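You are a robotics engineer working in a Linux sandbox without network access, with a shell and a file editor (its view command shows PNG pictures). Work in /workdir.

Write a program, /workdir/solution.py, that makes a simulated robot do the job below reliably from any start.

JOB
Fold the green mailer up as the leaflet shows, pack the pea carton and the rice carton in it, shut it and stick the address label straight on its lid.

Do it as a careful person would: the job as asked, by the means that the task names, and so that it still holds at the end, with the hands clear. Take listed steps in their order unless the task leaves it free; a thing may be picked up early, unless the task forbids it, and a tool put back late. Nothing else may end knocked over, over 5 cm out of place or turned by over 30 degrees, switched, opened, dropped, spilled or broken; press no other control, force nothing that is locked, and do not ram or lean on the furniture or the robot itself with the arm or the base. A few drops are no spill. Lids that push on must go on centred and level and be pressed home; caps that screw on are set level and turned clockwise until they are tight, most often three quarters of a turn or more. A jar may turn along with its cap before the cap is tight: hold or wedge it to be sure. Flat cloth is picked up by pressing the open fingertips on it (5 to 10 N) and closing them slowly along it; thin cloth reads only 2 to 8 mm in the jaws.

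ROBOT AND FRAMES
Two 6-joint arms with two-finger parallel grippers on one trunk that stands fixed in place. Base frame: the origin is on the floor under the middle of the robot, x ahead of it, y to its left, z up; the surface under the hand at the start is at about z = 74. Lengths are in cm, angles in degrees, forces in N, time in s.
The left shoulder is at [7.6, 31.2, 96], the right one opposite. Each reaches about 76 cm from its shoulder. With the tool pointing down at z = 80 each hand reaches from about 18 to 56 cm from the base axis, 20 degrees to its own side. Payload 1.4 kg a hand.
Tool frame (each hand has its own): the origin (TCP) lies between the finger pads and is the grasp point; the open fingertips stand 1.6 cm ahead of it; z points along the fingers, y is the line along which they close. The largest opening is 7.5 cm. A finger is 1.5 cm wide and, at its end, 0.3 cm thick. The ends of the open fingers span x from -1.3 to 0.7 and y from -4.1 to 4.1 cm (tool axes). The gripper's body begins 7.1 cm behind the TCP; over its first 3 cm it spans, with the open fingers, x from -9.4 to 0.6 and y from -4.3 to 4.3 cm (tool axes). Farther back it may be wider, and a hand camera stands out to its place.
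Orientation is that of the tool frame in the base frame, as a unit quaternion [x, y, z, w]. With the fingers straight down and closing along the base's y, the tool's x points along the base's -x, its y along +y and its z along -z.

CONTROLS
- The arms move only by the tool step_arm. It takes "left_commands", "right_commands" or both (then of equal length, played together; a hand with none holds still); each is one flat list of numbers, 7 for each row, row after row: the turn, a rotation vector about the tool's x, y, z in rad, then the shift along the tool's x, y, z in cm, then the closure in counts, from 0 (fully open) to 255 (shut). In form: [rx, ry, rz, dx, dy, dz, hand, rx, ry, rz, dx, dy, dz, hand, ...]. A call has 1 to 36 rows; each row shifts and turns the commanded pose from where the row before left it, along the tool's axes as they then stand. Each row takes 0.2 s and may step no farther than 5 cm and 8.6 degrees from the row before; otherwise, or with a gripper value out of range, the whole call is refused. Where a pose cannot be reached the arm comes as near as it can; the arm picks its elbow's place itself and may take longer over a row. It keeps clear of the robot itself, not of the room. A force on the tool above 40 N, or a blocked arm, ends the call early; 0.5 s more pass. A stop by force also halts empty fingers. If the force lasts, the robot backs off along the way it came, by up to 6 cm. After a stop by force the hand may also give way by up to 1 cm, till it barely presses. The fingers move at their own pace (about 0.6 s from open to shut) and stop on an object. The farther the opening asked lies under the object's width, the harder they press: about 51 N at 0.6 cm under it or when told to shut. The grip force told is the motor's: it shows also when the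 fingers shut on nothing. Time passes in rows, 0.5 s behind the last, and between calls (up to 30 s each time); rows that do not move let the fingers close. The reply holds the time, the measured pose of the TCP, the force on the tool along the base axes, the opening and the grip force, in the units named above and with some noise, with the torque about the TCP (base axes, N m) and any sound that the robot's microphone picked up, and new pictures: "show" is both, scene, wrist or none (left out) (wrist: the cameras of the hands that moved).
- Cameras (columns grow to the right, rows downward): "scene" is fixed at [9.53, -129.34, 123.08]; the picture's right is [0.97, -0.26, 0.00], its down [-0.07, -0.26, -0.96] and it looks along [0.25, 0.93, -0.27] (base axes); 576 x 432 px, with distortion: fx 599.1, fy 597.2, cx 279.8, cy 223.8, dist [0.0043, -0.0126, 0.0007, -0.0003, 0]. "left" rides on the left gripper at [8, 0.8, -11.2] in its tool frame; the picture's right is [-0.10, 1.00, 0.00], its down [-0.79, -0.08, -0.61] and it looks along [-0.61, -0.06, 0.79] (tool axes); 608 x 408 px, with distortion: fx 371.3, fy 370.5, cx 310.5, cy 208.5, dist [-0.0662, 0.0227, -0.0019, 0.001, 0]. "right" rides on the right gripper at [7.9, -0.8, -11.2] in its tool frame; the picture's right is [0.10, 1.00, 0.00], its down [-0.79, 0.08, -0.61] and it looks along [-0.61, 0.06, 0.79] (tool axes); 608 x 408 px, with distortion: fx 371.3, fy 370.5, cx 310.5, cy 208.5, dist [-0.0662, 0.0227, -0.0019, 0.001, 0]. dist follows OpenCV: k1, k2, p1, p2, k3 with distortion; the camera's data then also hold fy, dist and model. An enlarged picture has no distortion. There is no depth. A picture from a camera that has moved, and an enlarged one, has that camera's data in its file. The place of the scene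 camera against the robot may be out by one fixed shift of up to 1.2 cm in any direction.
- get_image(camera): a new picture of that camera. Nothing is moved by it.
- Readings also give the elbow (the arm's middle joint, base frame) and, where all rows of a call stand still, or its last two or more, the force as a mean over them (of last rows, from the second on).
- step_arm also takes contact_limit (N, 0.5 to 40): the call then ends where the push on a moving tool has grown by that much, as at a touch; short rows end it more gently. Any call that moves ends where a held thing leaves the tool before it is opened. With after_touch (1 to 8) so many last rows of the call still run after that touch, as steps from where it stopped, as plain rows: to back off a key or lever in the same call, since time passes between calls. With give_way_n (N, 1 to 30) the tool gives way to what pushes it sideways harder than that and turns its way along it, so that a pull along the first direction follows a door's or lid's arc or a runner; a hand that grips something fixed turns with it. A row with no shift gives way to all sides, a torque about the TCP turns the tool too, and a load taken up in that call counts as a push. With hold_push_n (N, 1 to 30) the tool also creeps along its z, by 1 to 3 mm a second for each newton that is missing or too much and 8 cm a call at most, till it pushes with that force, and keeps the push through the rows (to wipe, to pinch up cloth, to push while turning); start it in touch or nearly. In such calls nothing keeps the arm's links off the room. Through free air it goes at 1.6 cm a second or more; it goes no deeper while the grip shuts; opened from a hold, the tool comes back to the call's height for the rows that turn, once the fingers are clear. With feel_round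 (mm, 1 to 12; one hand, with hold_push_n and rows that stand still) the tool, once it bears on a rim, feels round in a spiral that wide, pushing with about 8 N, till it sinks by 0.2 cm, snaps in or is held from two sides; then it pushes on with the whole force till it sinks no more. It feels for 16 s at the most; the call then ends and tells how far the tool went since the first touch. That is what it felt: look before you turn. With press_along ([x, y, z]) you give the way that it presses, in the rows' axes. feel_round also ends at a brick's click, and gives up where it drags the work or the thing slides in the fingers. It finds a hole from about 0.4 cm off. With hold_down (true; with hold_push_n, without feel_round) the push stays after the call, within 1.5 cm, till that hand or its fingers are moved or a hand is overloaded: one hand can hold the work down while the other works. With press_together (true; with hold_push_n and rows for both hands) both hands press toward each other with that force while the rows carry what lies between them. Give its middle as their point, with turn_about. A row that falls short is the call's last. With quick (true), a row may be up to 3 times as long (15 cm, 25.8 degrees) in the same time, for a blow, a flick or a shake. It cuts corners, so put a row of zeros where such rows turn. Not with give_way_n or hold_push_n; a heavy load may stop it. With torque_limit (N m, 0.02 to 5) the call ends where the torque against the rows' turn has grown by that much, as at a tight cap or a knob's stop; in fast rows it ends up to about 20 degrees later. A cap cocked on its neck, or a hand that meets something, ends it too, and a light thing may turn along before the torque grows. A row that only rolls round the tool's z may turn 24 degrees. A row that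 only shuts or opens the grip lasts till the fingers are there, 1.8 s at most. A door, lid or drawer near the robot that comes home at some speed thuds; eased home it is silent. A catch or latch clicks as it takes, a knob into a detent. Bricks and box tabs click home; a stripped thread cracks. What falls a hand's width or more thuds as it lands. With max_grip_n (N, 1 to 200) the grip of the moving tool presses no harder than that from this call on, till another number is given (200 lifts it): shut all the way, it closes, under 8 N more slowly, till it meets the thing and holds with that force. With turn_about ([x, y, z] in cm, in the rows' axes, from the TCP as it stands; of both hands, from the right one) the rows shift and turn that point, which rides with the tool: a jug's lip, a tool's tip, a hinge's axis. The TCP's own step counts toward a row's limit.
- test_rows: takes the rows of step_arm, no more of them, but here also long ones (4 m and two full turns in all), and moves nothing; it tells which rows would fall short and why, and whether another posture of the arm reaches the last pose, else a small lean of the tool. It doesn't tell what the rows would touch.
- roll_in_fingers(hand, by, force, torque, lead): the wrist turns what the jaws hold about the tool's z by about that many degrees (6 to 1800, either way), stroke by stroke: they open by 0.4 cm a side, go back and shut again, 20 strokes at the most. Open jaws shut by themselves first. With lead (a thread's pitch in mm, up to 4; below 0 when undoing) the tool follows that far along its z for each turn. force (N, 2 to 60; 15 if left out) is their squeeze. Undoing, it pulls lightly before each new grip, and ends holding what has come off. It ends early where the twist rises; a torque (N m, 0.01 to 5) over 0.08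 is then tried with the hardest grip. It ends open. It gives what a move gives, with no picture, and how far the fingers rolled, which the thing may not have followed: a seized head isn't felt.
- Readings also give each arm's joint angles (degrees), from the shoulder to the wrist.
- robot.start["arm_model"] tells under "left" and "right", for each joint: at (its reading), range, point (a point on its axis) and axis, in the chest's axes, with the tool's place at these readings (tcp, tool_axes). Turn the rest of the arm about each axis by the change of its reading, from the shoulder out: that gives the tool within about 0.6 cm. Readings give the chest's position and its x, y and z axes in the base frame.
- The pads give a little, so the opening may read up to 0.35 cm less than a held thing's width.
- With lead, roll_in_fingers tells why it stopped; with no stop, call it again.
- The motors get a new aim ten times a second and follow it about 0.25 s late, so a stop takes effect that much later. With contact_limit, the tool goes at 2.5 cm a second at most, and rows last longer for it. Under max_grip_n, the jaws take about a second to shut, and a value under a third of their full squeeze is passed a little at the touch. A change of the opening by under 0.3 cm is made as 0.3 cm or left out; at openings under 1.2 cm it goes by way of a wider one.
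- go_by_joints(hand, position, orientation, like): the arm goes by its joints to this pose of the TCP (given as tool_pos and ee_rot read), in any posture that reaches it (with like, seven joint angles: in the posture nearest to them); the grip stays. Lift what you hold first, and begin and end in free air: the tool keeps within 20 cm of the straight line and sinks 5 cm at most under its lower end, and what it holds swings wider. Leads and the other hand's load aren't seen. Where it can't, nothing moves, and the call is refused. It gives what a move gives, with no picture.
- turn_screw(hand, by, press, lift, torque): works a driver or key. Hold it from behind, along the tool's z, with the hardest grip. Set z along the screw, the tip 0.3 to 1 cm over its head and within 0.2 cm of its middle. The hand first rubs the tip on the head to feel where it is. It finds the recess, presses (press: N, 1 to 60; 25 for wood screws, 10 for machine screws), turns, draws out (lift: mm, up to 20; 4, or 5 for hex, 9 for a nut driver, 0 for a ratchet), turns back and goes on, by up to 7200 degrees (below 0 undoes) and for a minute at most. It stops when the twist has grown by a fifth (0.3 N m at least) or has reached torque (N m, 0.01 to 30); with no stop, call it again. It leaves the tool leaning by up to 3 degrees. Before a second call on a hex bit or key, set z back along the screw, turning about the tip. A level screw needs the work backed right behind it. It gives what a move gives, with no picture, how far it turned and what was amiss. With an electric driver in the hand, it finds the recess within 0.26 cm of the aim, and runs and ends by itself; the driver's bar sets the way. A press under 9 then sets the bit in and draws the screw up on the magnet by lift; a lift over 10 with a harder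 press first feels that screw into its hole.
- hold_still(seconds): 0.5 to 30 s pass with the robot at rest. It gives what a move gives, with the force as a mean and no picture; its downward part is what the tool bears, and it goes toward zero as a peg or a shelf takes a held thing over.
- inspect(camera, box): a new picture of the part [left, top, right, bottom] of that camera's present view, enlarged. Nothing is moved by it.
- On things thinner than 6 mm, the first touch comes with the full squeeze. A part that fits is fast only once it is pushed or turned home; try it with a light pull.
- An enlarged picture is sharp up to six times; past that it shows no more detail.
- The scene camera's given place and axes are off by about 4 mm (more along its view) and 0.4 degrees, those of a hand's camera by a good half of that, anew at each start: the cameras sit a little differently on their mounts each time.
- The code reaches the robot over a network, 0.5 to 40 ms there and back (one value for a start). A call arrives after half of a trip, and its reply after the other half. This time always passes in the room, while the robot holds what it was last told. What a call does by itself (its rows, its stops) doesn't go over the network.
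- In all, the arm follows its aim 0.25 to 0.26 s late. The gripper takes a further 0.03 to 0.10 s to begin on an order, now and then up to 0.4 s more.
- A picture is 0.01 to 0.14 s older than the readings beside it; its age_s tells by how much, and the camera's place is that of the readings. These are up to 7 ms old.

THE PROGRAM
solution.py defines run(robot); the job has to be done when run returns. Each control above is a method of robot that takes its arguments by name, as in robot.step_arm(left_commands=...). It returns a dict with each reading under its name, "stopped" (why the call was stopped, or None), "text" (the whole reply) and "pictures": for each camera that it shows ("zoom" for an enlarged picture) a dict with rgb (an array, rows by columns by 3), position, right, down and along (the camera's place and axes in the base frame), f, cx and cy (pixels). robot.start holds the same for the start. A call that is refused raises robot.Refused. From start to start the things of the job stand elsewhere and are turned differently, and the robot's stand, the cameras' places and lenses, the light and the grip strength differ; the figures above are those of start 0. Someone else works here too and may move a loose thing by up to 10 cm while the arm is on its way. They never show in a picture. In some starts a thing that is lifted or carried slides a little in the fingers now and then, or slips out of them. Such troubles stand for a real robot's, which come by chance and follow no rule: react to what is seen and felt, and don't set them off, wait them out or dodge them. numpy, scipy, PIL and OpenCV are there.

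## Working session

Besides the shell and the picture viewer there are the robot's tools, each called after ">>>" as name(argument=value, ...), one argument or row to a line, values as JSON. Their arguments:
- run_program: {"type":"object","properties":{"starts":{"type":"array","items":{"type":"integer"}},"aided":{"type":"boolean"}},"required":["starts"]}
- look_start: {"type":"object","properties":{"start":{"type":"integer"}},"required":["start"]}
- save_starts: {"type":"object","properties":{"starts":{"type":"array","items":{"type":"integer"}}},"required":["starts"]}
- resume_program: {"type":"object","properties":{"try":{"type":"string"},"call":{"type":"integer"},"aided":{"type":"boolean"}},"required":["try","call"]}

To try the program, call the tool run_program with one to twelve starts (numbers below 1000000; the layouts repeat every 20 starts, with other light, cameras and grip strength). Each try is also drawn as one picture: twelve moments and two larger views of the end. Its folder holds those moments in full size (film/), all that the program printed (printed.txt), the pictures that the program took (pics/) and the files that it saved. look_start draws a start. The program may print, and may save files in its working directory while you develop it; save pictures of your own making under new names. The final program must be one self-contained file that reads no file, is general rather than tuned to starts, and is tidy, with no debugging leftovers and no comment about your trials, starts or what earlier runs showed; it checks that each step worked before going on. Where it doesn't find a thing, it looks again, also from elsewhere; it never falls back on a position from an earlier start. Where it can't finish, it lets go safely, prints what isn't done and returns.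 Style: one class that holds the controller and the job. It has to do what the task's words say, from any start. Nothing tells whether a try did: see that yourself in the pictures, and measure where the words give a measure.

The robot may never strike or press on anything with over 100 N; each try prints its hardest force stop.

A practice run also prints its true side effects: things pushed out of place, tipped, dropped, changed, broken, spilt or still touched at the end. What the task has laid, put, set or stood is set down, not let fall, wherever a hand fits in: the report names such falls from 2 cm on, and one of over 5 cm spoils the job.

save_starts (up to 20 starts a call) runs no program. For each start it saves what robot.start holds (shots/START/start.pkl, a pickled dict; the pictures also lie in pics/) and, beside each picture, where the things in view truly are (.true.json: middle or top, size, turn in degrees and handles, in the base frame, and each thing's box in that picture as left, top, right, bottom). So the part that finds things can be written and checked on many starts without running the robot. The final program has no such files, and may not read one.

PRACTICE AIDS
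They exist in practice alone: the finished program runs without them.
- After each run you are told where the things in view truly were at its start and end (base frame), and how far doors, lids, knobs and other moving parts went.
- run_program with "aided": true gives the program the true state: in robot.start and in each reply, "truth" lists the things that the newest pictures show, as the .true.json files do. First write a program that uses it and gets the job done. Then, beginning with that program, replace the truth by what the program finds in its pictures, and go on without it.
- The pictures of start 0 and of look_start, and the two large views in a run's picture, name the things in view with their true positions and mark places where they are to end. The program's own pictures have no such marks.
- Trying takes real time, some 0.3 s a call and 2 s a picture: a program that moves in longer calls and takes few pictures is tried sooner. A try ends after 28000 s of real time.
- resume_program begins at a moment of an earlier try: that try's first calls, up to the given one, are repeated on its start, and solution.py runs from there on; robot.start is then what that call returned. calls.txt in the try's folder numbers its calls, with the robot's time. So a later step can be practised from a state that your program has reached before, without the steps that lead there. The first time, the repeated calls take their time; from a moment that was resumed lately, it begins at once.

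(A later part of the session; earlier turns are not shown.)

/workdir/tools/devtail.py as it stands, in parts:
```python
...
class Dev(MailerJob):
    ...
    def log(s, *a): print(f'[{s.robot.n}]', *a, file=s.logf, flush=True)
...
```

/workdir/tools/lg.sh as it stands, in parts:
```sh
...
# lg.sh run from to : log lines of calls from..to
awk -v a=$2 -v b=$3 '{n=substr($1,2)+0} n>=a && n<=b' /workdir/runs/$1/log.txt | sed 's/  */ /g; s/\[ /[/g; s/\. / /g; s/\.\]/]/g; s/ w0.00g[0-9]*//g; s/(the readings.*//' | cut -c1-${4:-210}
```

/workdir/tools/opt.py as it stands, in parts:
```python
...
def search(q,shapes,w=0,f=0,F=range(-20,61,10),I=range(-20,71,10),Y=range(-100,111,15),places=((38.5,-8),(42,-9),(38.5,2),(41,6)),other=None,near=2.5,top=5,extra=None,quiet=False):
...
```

```bash
cd /workdir; sed -n '/def raise_side/,$p' src/d_fold.py
```

```text
    def raise_side(self):
        """Lift a side's edge by friction, pinch its inner wall and pull the outer wall up with it."""
        def along(angle):
            return vec(0, -cosd(angle), sind(angle))

        def normal(angle):
            return vec(0, sind(angle), cosd(angle))

        def at(outer, inner, radius):
            return vec(-1, -10.3, 0.15) + 5.5 * along(outer) + radius * along(outer + inner)

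        def pinch(outer, inner, width=0.0, radius=2.9, rows=2, finger=0, force=0.0):
            return via(at(outer, inner, radius), rx(90 - outer - inner) @ lean(31), width, finger, rows,
                       force * normal(outer))

        creased = False
        for inward, forward, force in ((8, 15, 7), (4, 10, 7), (11, 14, 8), (1, 6, 8), (7, 19, 9), (-2, 10, 9)):
            def axes(angle):
                return rx(inward - 0.14 * angle) @ lean(np.interp(angle, (0, 70), (forward, 31)))

            def lifted(angle, rows):
                return via(at(min(angle / 4, 5), angle, 5.7) - (0, 0, 0.15), axes(angle), 5, -1, rows,
                           3 * normal(angle) - force * along(angle))

            self.move([via((-1, -22.9, 1.5), axes(0), 5, -1), via((-1, -22.6, 0), axes(0), 5, -1, 3, (0, 0, -3)),
                       via((-1, -21.5, 0), axes(0), 5, -1, 4, (0, force + 1, -3)),
                       via((-1, -21.5, 0), axes(0), 5, -1, 2, (0, force, -1))])
            start = self.tip()[1]
            self.move([lifted(angle, 3) for angle in (8, 18, 30)])
            if not creased:
                # A first, short lift leaves the edge off the table, where the next one meets it with the whole pad.
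                creased = bool(self.tip()[1] - start < 1.9)
                self.move([lifted(30, 5)] * creased + [via(self.tip() + (0, -creased, 1), axes(20), 5, -1, 2),
                                                       via((-1, -23.5, 5), axes(0), 5, -1)])
                if not creased:
                    self.glance()
                continue
            self.move([lifted(angle, 2) for angle in (45, 60, 75, 82)]
                      + [via(at(0, 70, 5.9), axes(70), 5, -1, 2, -2 * along(70)),
                         via(at(0, 45, 7.2), rx(5) @ lean(28), 5, -1, 2), via(at(0, 20, 6.5), rx(25) @ lean(25), 5, -1),
                         via(at(0, 20, 3.4), rx(30) @ lean(28), 5, -1, 3)])
            self.move([pinch(0, 58, rows=5, finger=-1), pinch(0, 60, rows=3)])
            if self.width() > 0.1:
                self.move([pinch(*step, force=2) for step in ((12, 58), (25, 52), (45, 42), (65, 30), (86, 15))])
                self.wait(2)
                self.move([pinch(70, 15), pinch(58, 20, 4, rows=4), pinch(58, 20, 4, 8)])
                return True
            self.move([pinch(0, 60, 5, 8)])
            self.glance()
        return False

    def square_walls(self):
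        """Nudge the front and the back wall in until they stand upright."""
        pushing, pinching = lean(25, 15, 90), lean(-2, 62, 90)
        wing = 6.3 + 12.3 * cosd(min(self.mailer['back'], 90))
        self.move([via(point, pushing) for point in ((-6, -16, 13), (-9, -7, 9), (-8.7, -5, 3.2))]
                  + [via((-6.8, -5, 3.2), pushing, rows=3), via((-6.5, -5, 3.2), pushing, rows=4, force=(4.5, 0, -0.5)),
                     via((-6.5, -5, 3.2), pushing, rows=3, force=(4.5, 0, -0.5)),
                     via((-8.7, -5, 3.2), pushing, rows=3), via((-9, -8, 9), pushing),
                     via((-2, -19, 14), lean(10, 45, 90), 6), via((wing, -16, 14), pinching, 6.5),
                     via((wing, -10.4, 12.3), pinching, 6.5)]
                  + [via((5.3, -10.4, 12.3), pinching, 0.9, rows=rows, force=(-1.5, 0, 0)) for rows in (5, 4)]
                  + [via((5.8, -10.4, 12.3), pinching, 5, rows=3), via((5.8, -17, 15), pinching, 5),
                     via((0, -22, 15), lean(8, 25, 40), 5)])

    def roll_side(self):
        """One finger stands the outer wall up, the other rolls the inner wall over and down into its slots."""
        def inner(v, z, inward, width, force=0.0):
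            return via((-1, v, z), rx(inward) @ lean(30), width, 1, 2, (0, force, 0))

        def outer(angle, inward, width, radius, force, down=0.0, rows=2):
            normal = vec(0, sind(angle), cosd(angle))
            point = vec(-1, -10.3, 0) + radius * vec(0, -cosd(angle), sind(angle)) - 0.3 * normal
            return via(point, rx(inward) @ lean(30), width, -1, rows, force * normal - (0, 0, down))

        def astride(z, width=0.0, down=0.0, rows=3):
            return via((-1, -10, z), lean(30), width, rows=rows, force=(0, 0, -down))

        self.move([inner(-19.5, 12, 25, 2), inner(-19.3, 7.2, 35, 2), inner(-14.5, 7.2, 48, 4, 1),
                   inner(-11.5, 7.2, 52, 6, 2), outer(42, 52, 6, 3.7, 3), outer(62, 52, 5.8, 3.5, 4),
                   outer(76, 50, 5.5, 3.2, 5), outer(88, 46, 5.3, 2.8, 5, 2)]
                  + [outer(88, *step, 4, 6, 3) for step in ((34, 5.2, 2.4), (20, 4.8, 2.3), (8, 4.2, 2.3), (0, 3.2, 2))],
                  grip=15)
        if self.tip()[2] > 3.7 or self.width() > 3.6:
            self.move([via((-1, -10.45, 3), lean(30), 5, -1, 3), via((-1, -10.45, 11), lean(30), 5, -1, 4)], grip=200)
            return False
        self.heard = ''
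        self.move([via((-1, -10.45, 1.8), lean(30), 2.9, -1, 4, (0, 1, -3)),
                   via((-1, -10.45, 1.8), lean(30), 2.9, -1, 2, (0, 1, -2)), astride(1.8, rows=4), astride(1.8)],
                  grip=200)
        # Squeezed lightly, the pads slide down the outer wall and drag the inner one's tabs into their slots.
        shut = self.width()
        for squeeze in (0.1, 0.2, 0.03, 0.14):
            if 'click' in self.heard or shut > 1.6:
                break
            self.move([astride(1.8, 1.7, rows=1), astride(1.8, 1.7), astride(1.8, shut - squeeze, rows=1),
                       astride(1.8, shut - squeeze)])
            self.move([astride(0.5, shut - squeeze, 20), astride(0.5, shut - squeeze, 20),
                       astride(1.2, shut - squeeze)])
        self.move([astride(z, shut + 1.6, rows=rows) for z, rows in ((1.2, 1), (1.5, 3), (9, 3))])
        return 'click' in self.heard

    def fold_side(self, hand, attempt):
        self.use(hand)
        wall, top, inner = (hand + name for name in (' wall', ' top', ' inner'))
        self.loose = {wall: (0, 90), top: (0, 90), inner: (0, 100)}

        def locked():
            return self.mailer.get(wall, 0) > 78 and self.mailer[top] + self.mailer[inner] > 150

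        if locked():
            return True
        if self.mailer.get(wall, 0) < 25 and self.mailer.get(self.other + ' wall', 0) < 25:
            self.keep_placed()
        self.hold_base(16, [via((-1, -23, 15), rx(2) @ lean(8), 5, -1)])
        latched = False
        if self.mailer.get(wall, 0) > 25 or self.raise_side():
            if self.mailer.get(self.other + ' inner', 0) < 80:
                self.square_walls()
            latched = self.roll_side()
            self.mailer.update({wall: 90, top: 83, inner: 96} if latched else {wall: 45, top: 50, inner: 30})
        self.move(self.rise(self.work), self.rise(self.other))
        if latched:
            self.mailer.update({'front': 90, 'back': 90, hand + ' front ear': 90, hand + ' back ear': 90})
        self.look()
        return locked() or latched and self.mailer[wall] > 78
```

```bash
cd /workdir; cat src/b_ctrl.py | sed -n '60,264p'
```

```text
        drift = self.forward(hand, HOME + self.zeros(hand))[0] - self.forward(hand, HOME)[0]
        return self.calibration[SLOT[hand] + 12:SLOT[hand] + 15] - drift

    def slopes(self, hand, joints):
        """How the tool shifts, in cm, and turns for a degree at each joint."""
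        tcp, _, points, axes = self.forward(hand, joints + self.zeros(hand))
        return np.vstack([np.radians(np.cross(axes, tcp - points)).T, axes.T])

    def read_joints(self, hand):
        return np.radians(self.reading[hand + '_joint angles'])[JOINTS]

    def read_pose(self, hand):
        return vec(*self.reading[hand + '_tool_pos']), Rotation.from_quat(self.reading[hand + '_ee_rot']).as_matrix()

    def pose(self, hand):
        """Where the tool truly is: its reading, corrected by the calibration."""
        place, axes = self.read_pose(hand)
        read = self.forward(hand, self.read_joints(hand))
        true = self.forward(hand, self.read_joints(hand) + self.zeros(hand))
        return place + true[0] - read[0] + self.shift(hand), true[1] @ read[1].T @ axes

    # ------------------------------------------------------------------ motion

    def set_frame(self, thing, z=0.0):
        self.origin, self.axes = vec(thing['x'], thing['y'], TABLE + z), rz(thing['yaw'])

    def use(self, hand):
        self.work, self.other = hand, HANDS[hand == 'left']

    def in_base(self, hand, waypoint):
        if 'place' in waypoint:
            return waypoint
        side = MIRROR if hand == 'left' else np.eye(3)
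        axes, offset = self.axes @ side @ waypoint['axes'] @ side, side @ waypoint['offset']
        return dict(waypoint, axes=axes, offset=offset, force=self.axes @ side @ waypoint['force'],
                    place=self.origin + self.axes @ side @ waypoint['point'] - axes @ offset)

    def local(self, hand, point):
        """A point of the base frame in the terms of this hand's waypoints."""
        return (MIRROR if hand == 'left' else np.eye(3)) @ self.axes.T @ (point - self.origin)

    def tip(self, hand=None):
        """Where the point of the hand is that its last waypoint was given for."""
        hand = hand or self.work
        place, axes = self.pose(hand)
        return self.local(hand, place + axes @ self.aim[hand]['offset'])

    def width(self, hand=None):
        return self.reading[(hand or self.work) + '_width']

    def restart(self, hand, sent=None):
        """Plan on from where the hand stands."""
        place, axes = self.pose(hand)
        before = self.aim.get(hand, dict(width=self.width(hand), offset=vec(0, 0, 1.6)))
        self.aim[hand] = dict(before, place=place, axes=axes, force=np.zeros(3), rows=1)
        self.sent[hand] = sent or self.read_pose(hand)
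        self.joints[hand] = self.last[hand] = self.read_joints(hand) + self.zeros(hand)
        self.lead[hand], self.friction[hand] = np.zeros(6), np.zeros(6)
        self.unsure.add(hand)

    def command(self, hand, goal):
        """The pose to ask for so that the soft arm comes to the goal and pushes with its force."""
        joints = self.inverse(hand, goal['place'], goal['axes'], self.joints[hand], self.lead[hand])[0]
        place, axes, points, joint_axes = self.forward(hand, joints)
        levers = np.cross(joint_axes, place + axes @ goal['offset'] - points)
        spring = levers @ goal['force'] / 100 / STIFFNESS
        spring /= max(1, np.linalg.norm(spring @ levers) / 8.5, np.linalg.norm(spring @ joint_axes) / 0.26)
        self.friction[hand] = np.clip(self.friction[hand] + (joints + spring - self.last[hand]) / 0.007, -1, 1)
        self.joints[hand], self.last[hand] = joints, joints + spring
        self.lead[hand] = spring + self.friction[hand] * FRICTION + SAG
        return self.forward(hand, joints + self.lead[hand] - self.zeros(hand))[:2]

    def plan(self, ways):
        """Rows for each hand, and the waypoint that each row leads to."""
        rows, leads_to = {hand: [] for hand in ways}, []
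        for index in range(max(len(way) for way in ways.values())):
            count, legs = 1, {}
            for hand, way in ways.items():
                start, end = self.aim[hand], way[min(index, len(way) - 1)]
                twist = np.degrees(rotvec(start['axes'].T @ end['axes']))
                legs[hand], self.aim[hand] = (start, end, twist), end
                shift = end['place'] - start['place']
                lands = (end['place'] + end['axes'] @ end['offset'])[2] < TABLE + 1.3
                count = int(np.ceil(max(count, end['rows'] if index < len(way) else 1, np.linalg.norm(twist) / 7,
                                        np.linalg.norm(shift) / 3, -shift[2] * lands / 0.7,
                                        np.linalg.norm(end['force'] - start['force']) / 5)))
            for part in np.arange(1, count + 1) / count:
                steps, before = {}, dict(self.last)
                for hand, (start, end, twist) in legs.items():
                    goal = {key: start[key] + part * (end[key] - start[key])
                            for key in ('place', 'width', 'offset', 'force')}
                    place, axes = self.command(hand, dict(goal, axes=start['axes'] @ spin(part * twist)))
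                    steps[hand] = (place - self.sent[hand][0], rotvec(self.sent[hand][1].T @ axes),
                                   round(255 * (1 - np.clip(goal['width'], 0, 7.5) / 7.5)))
                split = 1 + int(max(max(np.linalg.norm(shift) / 4.8, np.linalg.norm(twist) / 0.145,
                                        (np.abs(self.last[hand] - before[hand]) / PACE).max())
                                    for hand, (shift, twist, _) in steps.items()))
                leads_to += [index] * split
                for hand, (shift, twist, closure) in steps.items():
                    for _ in range(split):
                        place, axes = self.sent[hand]
                        rows[hand].append([*twist / split, *axes.T @ shift / split, closure])
                        self.sent[hand] = place + shift / split, axes @ spin(np.degrees(twist / split))
        return rows, leads_to

    def move(self, work=(), other=(), grip=None, resumed=0, **named):
        """Take the hands through their waypoints together.

        After a jolt a hand that holds the work presses again, a little less, and the move goes on more
        slowly. Raises RuntimeError where that doesn't help.
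        """
        named = {**named, **{hand: way for hand, way in ((self.work, work), (self.other, other)) if way}}
        ways = {hand: [self.in_base(hand, point) for point in way] for hand, way in named.items()}
        rows, leads_to = self.plan(ways)
        for first in range(0, len(leads_to), 36):
            order = {hand + '_commands': np.ravel(rows[hand][first:first + 36]).tolist() for hand in ways}
            self.reading = self.robot.step_arm(show='none', **order, **({'max_grip_n': grip} if grip else {}))
            self.heard += self.reading['text']
            stopped = self.reading['stopped']
            short = re.search(r'out of reach.*?row (\d+)', self.reading['text'])
            if not stopped and not short:
                continue
            holding = {hand: self.aim[hand] for hand in HANDS if hand not in ways}
            row = short if not stopped else re.search(r'row (\d+)', stopped)
            row = min(first + (int(row.group(1)) - 1 if row else 0), len(leads_to) - 1)
            for hand in ways:
                self.restart(hand)
                self.aim[hand]['width'] = 7.5 * (1 - rows[hand][row][6] / 255)
            for hand in holding if stopped else ():
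                self.restart(hand)
            if resumed > 2 or stopped and ('blocked' in stopped or 'left the tool' in stopped and self.carrying):
                raise RuntimeError(stopped or 'a pose is out of reach')
            for hand, aim in holding.items():
                if stopped and aim['force'].any():
                    self.move(resumed=resumed + 1, **{hand: [dict(aim, rows=5, force=0.85 * aim['force'])]})
            index = leads_to[row] + (not stopped)
            if index <= leads_to[-1]:
                rest = {hand: way[min(index, len(way) - 1):] for hand, way in ways.items()}
                self.move(grip=grip, resumed=resumed + 1,
                          **{hand: [dict(way[0], rows=way[0]['rows'] + 2)] + way[1:] for hand, way in rest.items()})
            return

    def is_free(self, hand, way):
        """Whether the robot finds that the arm can pass the waypoints without meeting itself."""
        rows, (place, axes) = [], self.sent[hand]
        for goal in (self.in_base(hand, point) for point in way):
            rows += [*rotvec(axes.T @ goal['axes']), *axes.T @ (goal['place'] - place), 0]
            place, axes = goal['place'], goal['axes']
        return 'would meet' not in self.robot.test_rows(**{hand + '_commands': [float(x) for x in rows]})['text']

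    def both(self, way):
        self.move(left=way, right=way)

    def wait(self, seconds):
        self.reading = self.robot.hold_still(seconds=seconds)

    def resync(self):
        """In free air, give each hand whose commanded pose is in doubt an absolute one."""
        for hand in sorted(self.unsure):
            place, axes = self.read_pose(hand)
            place = place + vec(0, 0, 0.5)
            try:
                self.reading = self.robot.go_by_joints(
                    hand=hand, position=place.tolist(), like=list(self.reading[hand + '_joint angles']),
                    orientation=Rotation.from_matrix(axes).as_quat().tolist())
            except self.robot.Refused:
                continue
            self.restart(hand, (place, axes))
            self.unsure.discard(hand)

    def rise(self, hand, height=14.0, back=0.0, width=None):
        """Waypoints that take the push off a hand, draw it back along its fingers and lift it."""
        place, axes = self.pose(hand)
        here = dict(self.aim[hand], place=place, axes=axes, force=np.zeros(3), rows=3)
        here['width'] = here['width'] if width is None else width
        place = place - back * axes[:, 2] + vec(0, 0, 1.5)
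        high = vec(place[0], place[1], max(place[2], TABLE + height))
        return [here, dict(here, place=place, rows=2), dict(here, place=high, rows=1)]

    def park(self):
        """Take both hands up beside the mailer, from where their cameras see it."""
        x, y, yaw = (self.mailer[key] for key in ('x', 'y', 'yaw'))
        self.set_frame(dict(x=np.clip(x, 36, 44), y=np.clip(y, -12, 12), yaw=np.clip(yaw, -8, 8)))
        self.both([PARK])
        self.resync()
        self.set_frame(self.mailer)

    def retreat(self):
        """Let go of whatever is pinched and get clear of the work."""
        for _ in range(2):
            try:
                self.move(grip=200, **{hand: self.rise(hand, 19, 4, min(7.5, self.width(hand) + 1.5))
                                       for hand in HANDS})
                self.carrying = None
                return self.park()
            except (RuntimeError, self.robot.Refused):
                for hand in HANDS:
                    self.restart(hand)

    def press(self, hand, point, axes, force, above=9.0):
        """Come down on a point with shut fingers and keep pushing on it."""
        point = vec(*point)
        self.move(**{hand: [via(point + (0, 0, above), axes), via(point + (0, 0, 2), axes)]})
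        self.move(**{hand: [via(point, axes, rows=3), via(point, axes, rows=5, force=(0, 0, -force))]})
```

```bash
cd /workdir; grep -n "roll_side\|STOP\|square_walls" runs/085_start109/log.txt | cut -c1-170 | head -50
```

```text
132:[157]   square_walls R[  0.1 -21.9  14.7] d[ 0.1  0.1 -0.3] F[ 3 -2  0] w5.03g0 a1 >> x=40.0 yaw=-4 fw=92 bw=90
133:[158]   roll_side R[ -0.6 -10.2   1.6] d[ 0.4  0.4 -0.4] F[ 1 -4  5] w3.08g2 a1 >> rw=90 rt=72 ri=82
134:[159]   roll_side R[-0.5 -9.9  1.6] d[ 0.5  0.1 -0.2] F[ 3  2 -3] w0.86g28 a1 >> rt=68 ri=112
135:[160]   roll_side R[-0.5 -9.9  1.6] d[ 0.5  0.1 -0.2] F[0 0 1] w0.86g36 a1 
136:[161]   roll_side R[ -0.4 -10.    1.6] d[0.6 0.  0.4] F[-2 -1 -1] w0.86g36 a2 
137:[162]   roll_side R[-0.5 -9.9  1.8] d[0.5 0.1 0. ] F[1 1 1] w0.85g36 a1 
138:[163]   roll_side R[-0.4 -9.9  1.8] d[0.6 0.1 0.6] F[-5 -1  7] w0.85g35 a2 
139:[164]   roll_side R[-0.4 -9.9  1.9] d[0.6 0.1 0.1] F[0 0 1] w0.90g10 a1 
140:[165]   roll_side R[ -0.5 -10.    0.6] d[ 0.5  0.  -0.6] F[ 0  0 -7] w0.92g10 a1 
141:[166]   roll_side R[ -0.4 -10.    1.7] d[ 0.6  0.  -0.1] F[0 1 0] w0.86g28 a1 
142:[167]   roll_side R[-0.3 -9.9  1.6] d[0.7 0.1 0.4] F[-4 -3  3] w0.86g28 a2 
143:[168]   roll_side R[-0.6 -9.9  9. ] d[ 0.4  0.1 -0. ] F[ 1  0 -2] w2.46g0 a1 >> rw=52 rt=39 ri=68
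152:[179]   square_walls R[ -0.  -21.9  14.6] d[-0.   0.1 -0.4] F[ 5 -1 -1] w4.94g0 a1 >> x=40.4 yaw=-2
153:[180]   roll_side R[ -1.6 -10.1   1. ] d[-0.6  0.6 -0.9] F[-1 -4  2] w3.00g2 a2 >> rw=90 rt=54 ri=102
154:[181]   roll_side R[-1.3 -9.8  1. ] d[-0.3  0.2 -0.8] F[ 1  4 -2] w0.86g31 a1 >> rt=62 ri=117
155:[182]   roll_side R[-1.4 -9.8  1. ] d[-0.4  0.2 -0.8] F[0 0 1] w0.90g10 a1 
156:[183]   roll_side R[-1.4 -9.8  0.5] d[-0.4  0.2 -0.7] F[ 1 -1 -4] w0.89g15 a1 
157:[184]   roll_side R[-1.  -9.8  1.5] d[-0.   0.2 -0.3] F[1 0 0] w0.85g38 a1 
158:[185]   roll_side R[-1.  -9.9  1.4] d[0.  0.1 0.2] F[-5 -1  1] w0.85g37 a1 
159:[186]   roll_side R[-0.8 -9.8  1.6] d[ 0.2  0.2 -0.2] F[3 1 0] w0.84g50 a1 
160:[187]    STOP stopped in row 2 (right hand): the held thing left the tool; the commanded pose is now the measured one
163:[189]   roll_side R[-0.8 -9.8  1.6] d[0.2 0.2 0.4] F[-1  0  1] w0.83g50 a1 
164:[190]   roll_side R[-0.8 -9.8  1.8] d[ 0.2  0.2 -0. ] F[0 0 0] w0.86g35 a0 
165:[191]   roll_side R[-0.7 -9.9  1.8] d[0.3 0.1 0.6] F[-2  0  1] w0.85g34 a1 
166:[192]   roll_side R[ -0.9 -10.    9.2] d[ 0.1 -0.   0.2] F[-1 -1 -2] w2.45g0 a1 >> rw=52 rt=39 ri=69
175:[205]   square_walls R[  0.1 -22.1  15.1] d[ 0.1 -0.1  0.1] F[ 4 -1 -1] w5.02g0 a0 >> x=40.8 y=-9.3
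176:[206]   roll_side R[ -2.  -10.    1.3] d[-1.   0.7 -0.7] F[-2 -3  4] w3.14g2 a3 >> rw=90 rt=56 ri=98
177:[207]   roll_side R[-1.7 -9.8  1.4] d[-0.7  0.2 -0.4] F[ 3  3 -2] w0.83g57 a2 >> rt=62 ri=118
178:[208]   roll_side R[-1.7 -9.8  1.3] d[-0.7  0.2 -0.5] F[-1  2 -1] w0.85g38 a2 
179:[209]   roll_side R[-1.6 -9.8  1.3] d[-0.6  0.2  0.1] F[-7 -2  1] w0.84g39 a2 
180:[210]   roll_side R[-1.3 -9.8  1.5] d[-0.3  0.2 -0.3] F[-1  1  0] w0.85g38 a1 
181:[211]   roll_side R[-1.3 -9.8  1.5] d[-0.3  0.2  0.3] F[-8 -2  5] w0.85g37 a1 
182:[212]   roll_side R[-1.1 -9.8  1.7] d[-0.1  0.2 -0.1] F[1 1 0] w0.90g11 a1 
183:[213]   roll_side R[-1.  -9.8  0.6] d[-0.   0.2 -0.6] F[ 2  3 -7] w0.91g12 a1 >> rt=68 ri=112
184:[214]   roll_side R[-0.8 -9.8  1.9] d[0.2 0.2 0.1] F[0 0 0] w0.85g38 a1 >> rt=62 ri=118
185:[215]   roll_side R[-0.7 -9.8  1.9] d[0.3 0.2 0.7] F[-3 -1  2] w0.84g38 a2 
186:[216]   roll_side R[-0.8 -9.9  9.4] d[0.2 0.1 0.4] F[ 0  0 -2] w2.44g0 a1 >> rw=52 rt=39 ri=70
```

```bash
cd /workdir; ls runs | grep 077; for s in 111 105; do grep -n "roll_side\|STOP" runs/077_start$s/log.txt | cut -c1-170 | head -16; echo; done; diff <(sed -n '/def roll_side/,/def fold_side/p' runs/077_start111/solution.py) <(sed -n '/def roll_side/,/def fold_side/p' src/d_fold.py)
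```

```text
077_start102
077_start105
077_start108
077_start111
148:[177]   roll_side R[-1.4 -8.6  1.8] d[-0.4  2.1 -0.2] F[-3 -1  5] w3.18g1 a5
149:[178]   roll_side R[-1.  -8.6  2.1] d[-0.   1.4  0.3] F[2 6 2] w0.88g55 a5
150:[179]   roll_side R[-0.9 -8.7  2.1] d[0.1 1.3 0.3] F[2 4 0] w0.97g24 a4
151:[180]   roll_side R[-0.9 -8.8  1.9] d[0.1 1.2 0.7] F[-3  3  1] w0.95g22 a4 heard: click, click
152:[181]   roll_side R[ -0.7 -10.    9.2] d[ 0.3 -0.   0.2] F[ 0  2 -3] w2.45g0 a0
176:[207]   roll_side L[ -0.5 -10.2   2.4] d[0.5 0.5 0.4] F[ 0 -7  6] w3.21g3 a2
177:[208]   roll_side L[ -0.3 -10.    2.6] d[0.7 0.  0.8] F[2 3 1] w0.85g54 a1
178:[209]   roll_side L[ -0.4 -10.    2.4] d[0.6 0.  0.6] F[1 1 1] w0.92g12 a1
179:[210]   roll_side L[-0.4 -9.9  1.3] d[0.6 0.1 0.1] F[ 2  2 -4] w0.92g12 a1 heard: click, click
180:[211]   roll_side L[ -0.7 -10.3   9. ] d[ 0.3 -0.3  0. ] F[ 0  0 -2] w2.52g0 a1

141:[166]   roll_side R[-0.9 -9.8  2.4] d[0.1 0.9 0.4] F[ 0 -7 10] w3.90g42 a3
142:[167]   roll_side R[-0.4 -9.5  3.2] d[0.6 0.5 1.4] F[-1  1 10] w3.65g50 a4
143:[168]   roll_side R[-0.5 -9.4  3.2] d[0.5 0.6 1.4] F[0 0 7] w3.74g16 a3
146:[171]   roll_side R[ -0.7 -11.5   1.3] d[ 0.3 -1.5  0.1] F[ 2 -5  4] w3.97g32 a4
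147:[172]   roll_side R[ -0.8 -10.6   2.3] d[ 0.2 -0.6  0.5] F[ 1 -3  5] w3.74g22 a3
148:[173]   roll_side R[ -0.9 -11.7   1.3] d[ 0.1 -1.7  0.1] F[-2 -7  4] w3.87g34 a3
149:[174]   roll_side R[ -1.  -10.1   2.3] d[-0.  -0.1  0.5] F[ 0 -2  3] w3.90g20 a1
150:[175]   roll_side R[ -1.2 -11.8   1. ] d[-0.2 -1.8 -0.2] F[ 1 -4  1] w3.94g22 a4
151:[176]   roll_side R[ -1.1 -11.    2.1] d[-0.1 -1.   0.3] F[ 0 -5  4] w3.74g20 a2
152:[177]   roll_side R[ -1.2 -11.8   1.1] d[-0.2 -1.8 -0.1] F[ 0 -4  5] w3.84g26 a4
153:[178]   roll_side R[ -1.6 -10.5   7. ] d[-0.6 -0.5 -2. ] F[ -2  -1 -10] w3.30g53 a3
163:[192]   roll_side R[ -0.3 -10.2   2.4] d[0.7 0.5 0.4] F[-2 -7  6] w3.17g3 a2
164:[193]   roll_side R[ -0.1 -10.    2.5] d[0.9 0.  0.7] F[2 1 2] w0.86g29 a2
165:[194]   roll_side R[ -0.1 -10.    2.5] d[0.9 0.  0.7] F[3 3 1] w0.90g27 a2
166:[195]   roll_side R[ -0.  -10.1   2.5] d[ 1.  -0.1  1.3] F[-3 -1  5] w0.90g28 a2
167:[196]   roll_side R[ -0.5 -10.1   2.3] d[ 0.5 -0.1  0.5] F[-1  0  0] w0.90g18 a1

17,19c17,20
<                   + [outer(88, *step, 4, 6, 3) for step in ((34, 5.2, 2.4), (20, 4.8, 2.3), (8, 4.2, 2.3), (0, 3.2, 2))])
<         if self.tip()[2] > 3.7:
<             self.move([via((-1, -10.45, 9), lean(30), 4, -1, 4)])
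---
>                   + [outer(88, *step, 4, 6, 3) for step in ((34, 5.2, 2.4), (20, 4.8, 2.3), (8, 4.2, 2.3), (0, 3.2, 2))],
>                   grip=15)
>         if self.tip()[2] > 3.7 or self.width() > 3.6:
>             self.move([via((-1, -10.45, 3), lean(30), 5, -1, 3), via((-1, -10.45, 11), lean(30), 5, -1, 4)], grip=200)
23c24,25
<                    via((-1, -10.45, 1.8), lean(30), 2.9, -1, 2, (0, 1, -2)), astride(1.8, rows=4), astride(1.8)])
---
>                    via((-1, -10.45, 1.8), lean(30), 2.9, -1, 2, (0, 1, -2)), astride(1.8, rows=4), astride(1.8)],
>                   grip=200)
27c29
<             if 'click' in self.heard:
---
>             if 'click' in self.heard or shut > 1.6:
33c35
<         self.move([astride(1.2, 2.5, rows=1), astride(1.5, 2.5), astride(9, 2.5)])
---
>         self.move([astride(z, shut + 1.6, rows=rows) for z, rows in ((1.2, 1), (1.5, 3), (9, 3))])
```

```bash
cd /workdir; for s in 102 107 108 112 114 116 105; do echo == $s; grep "roll_side\|STOP" runs/085_start$s/log.txt | sed 's/  */ /g; s/\[ /[/g; s/roll_side//' | cut -c1-130 | head -14; done
```

```text
== 102
== 107
[199]  R[-1. -10.1 1.6] d[0. 0.5 -0.4] F[-2 -5 5] w3.12g3 a1 >> rw=90 rt=99 ri=52
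[200]  R[-0.7 -10. 1.8] d[0.3 0. -0. ] F[3 2 0] w0.83g51 a1 >> rt=69 ri=111
[201]  R[-0.7 -10. 1.7] d[0.3 0. -0.1] F[0 1 0] w0.86g26 a1 
[202]  R[-0.7 -10. 1.6] d[0.3 0. 0.4] F[-2 0 4] w0.88g28 a1 heard: click, click >> rt=80 ri=100
[203]  R[-1. -10.1 9.1] d[-0. -0.1 0.1] F[0 0 -2] w2.39g0 a0 
[222] STOP stopped in row 29 (left hand): the held thing left the tool; the commanded pose is now the measured one
[224]  L[-0.7 -10.1 1.8] d[0.3 0.6 -0.2] F[0 -3 6] w3.17g3 a1 
[225] STOP stopped in row 2 (left hand): the held thing left the tool; the commanded pose is now the measured one
[227]  L[-0.5 -10. 2. ] d[0.5 0. 0.2] F[4 2 -1] w0.83g51 a1 
[228]  L[-0.6 -10. 2. ] d[0.4 0. 0.2] F[2 3 0] w0.86g32 a1 
[229]  L[-0.5 -10. 2. ] d[0.5 0. 0.8] F[-2 -4 0] w0.86g32 a1 
[230]  L[-0.9 -10. 2.1] d[0.1 0. 0.3] F[1 -1 0] w0.88g34 a0 >> x=39.7 lt=78 li=103
[231]  L[-0.9 -10. 2. ] d[0.1 0. 0.8] F[-2 -2 2] w0.88g34 a1 
[232]  L[-1. -10. 2.] d[-0. 0. 0.2] F[-1 -1 0] w0.94g9 a0 
== 108
[173]  R[-0.8 -9.7 1.9] d[0.2 0.9 -0.1] F[-3 -7 6] w3.19g3 a2 >> x=40.8 y=2.4 yaw=5 bw=84 rw=90 rt=71 ri=81
[174]  R[-0.7 -9.5 1.9] d[0.3 0.5 0.1] F[4 4 -2] w0.84g52 a2 >> ri=113
[175]  R[-0.7 -9.5 1.8] d[0.3 0.5 0. ] F[3 3 0] w0.91g11 a2 >> rt=66
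[176]  R[-0.7 -9.6 1.2] d[0.3 0.4 0. ] F[-3 1 -3] w0.87g28 a2 
[177]  R[-0.7 -9.6 1.9] d[0.3 0.4 0.1] F[0 1 0] w0.91g17 a1 
[178]  R[-0.7 -9.6 1.2] d[0.3 0.4 -0. ] F[-1 1 0] w0.87g16 a2 
[179]  R[-0.8 -9.6 2. ] d[0.2 0.4 0.2] F[0 1 0] w0.95g8 a1 >> ri=117
[180]  R[-1. -9.6 0.7] d[0. 0.4 -0.5] F[0 3 -5] w0.95g7 a2 
[181]  R[-0.8 -9.6 1.9] d[0.2 0.4 0.1] F[1 1 0] w0.87g31 a2 >> rt=61
[182]  R[-0.8 -9.6 1.9] d[0.2 0.4 0.7] F[-1 1 1] w0.84g30 a2 
[183]  R[-1. -10. 9.] d[0. -0. 0.] F[-1 0 -2] w2.43g0 a0 >> rw=52 rt=38 ri=70
[195]  R[-2.4 -10.3 0.8] d[-1.4 0.4 -1.1] F[-2 -5 3] w3.19g2 a3 >> rw=89 rt=48 ri=106
[196]  R[-2. -10.1 0.9] d[-1. -0.1 -0.9] F[3 3 -1] w0.84g51 a2 >> rt=58 ri=121
[197]  R[-1.8 -10.1 1. ] d[-0.8 -0.1 -0.8] F[4 4 0] w0.91g11 a2 
== 112
[183]  R[-1.2 -9. 1.7] d[-0.2 1.6 -0.3] F[-3 -7 6] w3.16g2 a3 >> x=46.9 y=-1.5 yaw=2 rw=89 rt=98 ri=52 bw=86
[184]  R[-1.1 -9. 2. ] d[-0.1 1. 0.2] F[2 2 0] w0.86g57 a4 >> rt=68 ri=112 fw=85
[185]  R[-1.1 -9. 1.9] d[-0.1 1. 0.1] F[1 5 1] w0.92g29 a3 
[186]  R[-1.1 -9.1 1.9] d[-0.1 0.9 0.7] F[-5 -1 -1] w0.92g28 a4 
[187]  R[-1.1 -9.1 2. ] d[-0.1 0.9 0.2] F[-2 1 1] w0.92g32 a3 >> y=-1.8
[188]  R[-1.1 -9.1 2. ] d[-0.1 0.9 0.8] F[-2 2 2] w0.89g31 a4 
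[189]  R[-0.9 -9.1 2.1] d[0.1 0.9 0.3] F[0 2 0] w1.00g12 a2 
[190]  R[-0.8 -9.2 1.4] d[0.2 0.8 0.2] F[-2 -1 1] w0.95g22 a3 heard: click, click >> rt=81 ri=100
[191]  R[-0.9 -9.9 8.9] d[0.1 0.1 -0.1] F[0 1 -3] w2.43g0 a1 
[219] STOP stopped in row 3 (right hand): the force on the tool passed its limit at 40 N (the readings are from after the stop); t
[233]  L[-0.9 -9.7 1.5] d[0.1 0.9 -0.5] F[-1 -5 4] w3.19g3 a2 >> lw=90 lt=12 li=135
[234]  L[-0.7 -9.7 1.5] d[0.3 0.3 -0.3] F[3 3 -1] w0.84g46 a1 >> lt=56 li=123
[235]  L[-0.8 -9.8 1.5] d[0.2 0.2 -0.3] F[0 1 0] w0.89g13 a1 
[236]  L[-0.8 -9.8 0.9] d[0.2 0.2 -0.3] F[2 3 0] w0.89g12 a1 
== 114
[168]  R[-1. -10. 1.6] d[0. 0.6 -0.3] F[-2 -6 5] w3.00g2 a1 >> rw=89 ri=83 rt=73
[169]  R[-0.7 -9.9 1.7] d[0.3 0.1 -0.1] F[3 4 -2] w0.86g52 a1 >> ri=112 rt=68
[170]  R[-0.7 -9.9 1.7] d[0.3 0.1 -0.1] F[3 3 1] w0.90g11 a1 
[171]  R[-0.7 -9.9 1. ] d[0.3 0.1 -0.2] F[-1 0 -6] w0.90g11 a1 >> ri=107 rt=74
[172]  R[-0.9 -9.9 1.8] d[0.1 0.1 -0. ] F[0 2 0] w0.90g21 a1 
[173]  R[-0.9 -9.9 1.7] d[0.1 0.1 0.5] F[-4 -1 0] w0.90g20 a1 
[174]  R[-1. -9.9 1.8] d[0. 0.1 -0. ] F[0 0 0] w0.94g7 a0 
[175]  R[-1. -9.9 1. ] d[-0. 0.1 -0.2] F[2 2 -3] w0.94g7 a1 
[176]  R[-0.8 -10. 1.8] d[0.2 0. 0. ] F[1 1 0] w0.90g14 a1 
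[177]  R[-0.9 -9.9 0.9] d[0.1 0.1 -0.3] F[1 2 -4] w0.97g21 a1 
[178]  R[-1. -10.2 9. ] d[0. -0.2 -0. ] F[-1 0 -3] w2.54g0 a0 
[190]  R[-2.1 -9.9 1.1] d[-1.1 0.8 -0.8] F[-2 -5 2] w3.16g1 a3 >> ri=99 rt=56
[191]  R[-1.7 -9.8 1.2] d[-0.7 0.2 -0.6] F[4 4 -1] w0.86g52 a1 >> ri=113 rt=67
[192]  R[-1.7 -9.8 1.3] d[-0.7 0.2 -0.5] F[1 2 -1] w0.90g10 a1 
== 116
[173]  R[-0.9 -7.3 2.1] d[0.1 3.4 0.1] F[0 -1 4] w3.11g1 a7 >> x=41.7 y=-3.8 yaw=1 rt=69 ri=80 rw=88 bw=82
[174]  R[-1. -8. 2.1] d[-0. 2. 0.3] F[1 7 0] w0.88g50 a5 >> y=-5.0 yaw=-1 ri=110
[175]  R[-1. -8.2 2.1] d[0. 1.8 0.3] F[2 5 -1] w0.94g26 a4 
[176]  R[-0.9 -8.3 1.9] d[0.1 1.7 0.7] F[-3 3 0] w0.91g25 a4 
[177]  R[-0.9 -8.4 2. ] d[0.1 1.6 0.2] F[0 4 0] w0.91g31 a4 >> y=-5.4
[178]  R[-0.9 -8.4 2. ] d[0.1 1.6 0.8] F[-3 1 2] w0.88g30 a4 
[179]  R[-0.8 -8.5 2. ] d[0.2 1.5 0.2] F[0 3 0] w0.98g10 a3 >> rt=65 ri=115
[180]  R[-0.9 -8.7 0.9] d[0.1 1.3 -0.3] F[4 5 -2] w0.94g8 a3 >> x=41.3 y=-5.8
[181]  R[-0.9 -8.8 2. ] d[0.1 1.2 0.2] F[-1 2 -1] w0.94g12 a2 
[182]  R[-0.8 -8.8 1.5] d[0.2 1.2 0.3] F[0 2 -1] w0.88g28 a3 
[183]  R[-0.9 -9.7 9.1] d[0.1 0.3 0.1] F[3 2 -3] w2.48g0 a0 >> rt=38 ri=69 rw=52 rG=9
[195]  R[-1.9 -10.2 1.2] d[-0.9 0.5 -0.8] F[-2 -4 2] w3.11g2 a2 >> rt=54 ri=101 rw=90
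[196]  R[-1.6 -10.1 1.2] d[-0.6 -0.1 -0.6] F[1 3 0] w0.84g53 a1 >> rt=62 ri=118
[197]  R[-1.4 -10. 1.5] d[-0.4 -0. -0.3] F[1 2 0] w0.88g10 a1 
== 105
[157] STOP stopped in row 2 (right hand): the force on the tool passed its limit at 40 N (the readings are from after the stop); t
[166] STOP stopped in row 13 (right hand): the force on the tool passed its limit at 40 N (the readings are from after the stop); 
[168] STOP stopped in row 5 (right hand): the force on the tool passed its limit at 40 N (the readings are from after the stop); t
[170]  R[1.9 -8.8 5.8] d[2.9 1.9 3.8] F[-9 -8 24] w3.46g4 a8 
[171]  R[-0.9 -10.7 10.6] d[0.1 -0.3 -0.4] F[0 -2 -4] w5.06g0 a1 >> ri=6 rt=42 rw=61
[185] STOP stopped in row 25 (left hand): the force on the tool passed its limit at 40 N (the readings are from after the stop); t
[187]  R[1.5 -7.6 5.7] d[2.5 3.1 3.7] F[-9 -7 23] w3.17g1 a8 
[188]  R[-1.4 -10.8 10.1] d[-0.4 -0.4 -0.9] F[0 -1 -2] w5.02g0 a2 >> ri=7 rt=46 rw=53
[202]  R[-0.3 -6.9 2.6] d[0.7 3.7 0.6] F[1 1 3] w3.39g0 a8 >> ri=49 rt=98 rw=89
[203]  R[-0.2 -7.9 2.4] d[0.8 2.1 0.6] F[2 5 -2] w0.00g41 a5 >> ri=57
[205]  R[-0. -9.1 3. ] d[1. 0.9 1.2] F[3 8 0] w0.00g38 a7 
[206]  R[0.1 -8.6 2.4] d[1.1 1.4 1.2] F[3 9 -3] w0.00g38 a8 
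[207]  R[0.1 -9.5 2.9] d[1.1 0.5 1.1] F[3 6 -2] w0.00g37 a6 >> y=1.0
[208]  R[-0. -9. 2.2] d[1. 1. 1.] F[2 6 -4] w0.00g37 a7 
```

```bash
cd /workdir; cat > tools/latch.py <<'E'
import re,glob,sys
for f in sorted(glob.glob('/workdir/runs/0[6-9]*_start*/log.txt')):
    name=f.split('/')[-2]
    if int(name[:3])<int(sys.argv[1]): continue
    L=open(f).read().splitlines()
    groups=[];cur=[]
    for l in L:
        if ' roll_side ' in l: cur.append(l)
        elif 'STOP' in l: pass
        elif cur and re.match(r'\[\d+\]\s+(square_walls|fold_side|hold_base|park|press)',l): groups.append(cur);cur=[]
    if cur: groups.append(cur)
    for g in groups:
        out=[]
        for l in g:
            m=re.search(r'([RL])\[\s*(\S+)\s+(\S+)\s+(\S+?)\s*\] d\[.*?\] F\[\s*(\S+)\s+(\S+)\s+(\S+?)\s*\] w(\S+)g(\d+)',l)
            if not m: continue
            out.append((m.group(1),float(m.group(2)),float(m.group(3)),float(m.group(4)),int(m.group(7)),float(m.group(8)),int(m.group(9)),'click' in l))
        if len(out)<3: continue
        s=f"{name[:3]}/{name[9:]:>3} {out[0][0]} u{out[1][1]:.1f} v{out[1][2]:.1f} shut{out[1][5]:.2f}/{out[1][6]} "+('CLICK0 ' if out[0][7] or out[1][7] else '')
        body=out[2:-1]
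        for a,b in zip(body[::2],body[1::2]):
            s+=f"| g{a[6]} {a[3]:.1f}>{b[3]:.1f}{'*' if a[7] or b[7] else ''} "
        print(s)
E
python3 tools/latch.py 69
```

```text
075/114 R u-0.9 v-10.2 shut2.96/1 | g8 2.0>0.4 | g0 1.9>2.0 | g23 1.4>2.0* 
076/114 R u-0.9 v-9.9 shut0.86/50 | g11 1.7>0.9* 
076/114 L u-0.5 v-10.0 shut0.86/52 | g10 2.2>0.7* 
077/105 R u-0.4 v-9.5 shut3.65/50 | g16 3.2>1.3 | g22 2.3>1.3 | g20 2.3>1.0 | g20 2.1>1.1 
077/105 R u-0.1 v-10.0 shut0.86/29 | g27 2.5>2.5 | g18 2.3>2.2* 
077/105 L u-0.7 v-9.9 shut0.86/46 | g12 2.0>0.7* 
077/108 R u0.1 v-8.1 shut1.06/49 | g22 2.8>2.8 | g24 2.8>2.8 | g15 2.8>2.5 | g20 2.6>2.6 
077/108 R u-1.7 v-10.2 shut0.84/50 | g10 1.4>1.0 | g33 1.7>1.7 | g9 1.8>0.8* 
077/108 L u-0.7 v-9.9 shut0.87/35 | g10 2.0>0.8* 
077/111 R u-1.0 v-8.6 shut0.88/55 | g24 2.1>1.9* 
077/111 L u-0.3 v-10.0 shut0.85/54 | g12 2.4>1.3* 
085/105 R u-0.2 v-7.9 shut0.00/41 | g38 3.0>2.4 | g37 2.9>2.2 | g36 2.8>2.1 | g37 2.6>1.8 
085/107 R u-0.7 v-10.0 shut0.83/51 | g26 1.7>1.6* 
085/107 L u-0.5 v-10.0 shut0.83/51 | g32 2.0>2.0 | g34 2.1>2.0 | g9 2.0>0.9* 
085/108 R u-0.7 v-9.5 shut0.84/52 | g11 1.8>1.2 | g17 1.9>1.2 | g8 2.0>0.7 | g31 1.9>1.9 
085/108 R u-2.0 v-10.1 shut0.84/51 | g11 1.0>0.7 | g35 1.8>1.7 | g29 1.8>1.8 | g9 1.9>0.9 
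085/108 R u-2.1 v-10.2 shut0.84/52 | g11 1.3>0.7 | g34 1.7>1.7 | g28 1.8>1.8 | g9 1.9>1.4 
085/109 R u-0.5 v-9.9 shut0.86/28 | g36 1.6>1.6 | g36 1.8>1.8 | g10 1.9>0.6 | g28 1.7>1.6 
085/109 R u-1.3 v-9.8 shut0.86/31 | g10 1.0>0.5 | g38 1.5>1.4 | g50 1.6>1.6 | g35 1.8>1.8 
085/109 R u-1.7 v-9.8 shut0.83/57 | g38 1.3>1.3 | g38 1.5>1.5 | g11 1.7>0.6 | g38 1.9>1.9 
085/112 R u-1.1 v-9.0 shut0.86/57 | g29 1.9>1.9 | g32 2.0>2.0 | g12 2.1>1.4* 
085/112 L u-0.7 v-9.7 shut0.84/46 | g13 1.5>0.9 | g32 1.4>1.3 | g49 1.5>1.4 | g12 1.5>1.2 
085/112 L u-1.6 v-10.1 shut0.86/24 | g9 1.2>0.9 | g38 1.1>1.0 | g22 1.1>1.0 | g34 1.2>1.1 
085/112 L u-1.6 v-10.1 shut0.84/57 | g13 1.2>0.9 | g38 1.1>1.1 | g24 1.2>1.1 | g34 1.2>1.2 
085/114 R u-0.7 v-9.9 shut0.86/52 | g11 1.7>1.0 | g21 1.8>1.7 | g7 1.8>1.0 | g14 1.8>0.9 
085/114 R u-1.7 v-9.8 shut0.86/52 | g10 1.3>0.9 | g35 1.5>1.5 | g9 1.6>0.9 | g14 2.0>1.2 
085/114 R u-1.6 v-9.8 shut0.86/52 | g10 1.5>0.9 | g34 1.7>1.7 | g10 1.8>1.0 | g14 1.8>1.1 
085/116 R u-1.0 v-8.0 shut0.88/50 | g26 2.1>1.9 | g31 2.0>2.0 | g10 2.0>0.9 | g12 2.0>1.5 
085/116 R u-1.6 v-10.1 shut0.84/53 | g10 1.5>0.5 | g36 1.9>1.9 | g24 2.0>1.8 | g34 1.8>1.8 
085/116 R u-2.0 v-10.0 shut0.84/53 | g12 1.1>0.5 | g36 1.7>1.7 | g32 1.8>1.8 | g9 1.9>0.6 
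```

```bash
cd /workdir; sed -n 1,75p src/a_head.py
```

```text
"""Fold the green mailer up, pack the two cartons in it, shut it and stick the label on its lid.

Lengths are in cm, angles in degrees and forces in N. Most moves are given in the mailer's frame:
the origin lies on the table under the middle of its base, u points to the lid and v to the left.
They are written for the right hand and are mirrored for the left one.
"""
import re

import cv2
import numpy as np
from scipy.spatial.transform import Rotation

HANDS = ('left', 'right')
TABLE = 74.0
MIRROR = np.diag([1.0, -1.0, 1.0])

# The six joints: stiffness in N m/rad, the friction and the sag that a command has to lead by,
# and the most that they may turn in a row without making the arm ring.
JOINTS = [0, 1, 3, 4, 5, 6]
STIFFNESS = np.array([70, 75, 80, 11, 11, 10.0])
FRICTION = np.radians([0.21, 0.6, 0.5, 0.32, 0.38, 0.32])
SAG = np.radians([0, 0.05, -0.22, 0, 0, 0])
PACE = np.radians([8, 8, 9, 13, 13, 15])

# The calibration: for each arm six joint zeros, its camera's mount and the tool's shift in the home
# posture; then the scene camera's pose. These are their spreads before anything is seen.
HOME = np.radians([0, 28, 82, 70, 90, 0])
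SLOT = {'left': 0, 'right': 15, 'scene': 30}
SPREAD = np.array(2 * [0.6, 0.7, 0.8, 3, 1.8, 3, 0.2, 0.2, 0.2, 0.25, 0.25, 0.25, 0.15, 0.15, 0.15]
                  + [0.8, 0.8, 0.8, 0.4, 0.4, 0.4])

CARD_COLOUR = np.array([79.0, 117.0, 89.0])
CARTON = (9.5, 5.4, 2.8)
BOARD = (32.0, 17.0)
FEEDER_TOP = 8.4
LID_TOP = 5.6


def vec(*values):
    return np.array(values, float)


def sind(angle):
    return np.sin(np.radians(angle))


def cosd(angle):
    return np.cos(np.radians(angle))


def turn(axis, angle):
    """Matrix of a turn about a unit axis."""
    x, y, z = axis
    cross = np.array([[0, -z, y], [z, 0, -x], [-y, x, 0]], float)
    return np.eye(3) + sind(angle) * cross + (1 - cosd(angle)) * cross @ cross


def rx(angle):
    return turn((1, 0, 0), angle)


def ry(angle):
    return turn((0, 1, 0), angle)


def rz(angle):
    return turn((0, 0, 1), angle)


def spin(degrees):
    """Matrix of a rotation vector in degrees."""
    size = np.linalg.norm(degrees)
    return turn(degrees / size, size) if size > 1e-9 else np.eye(3)
```

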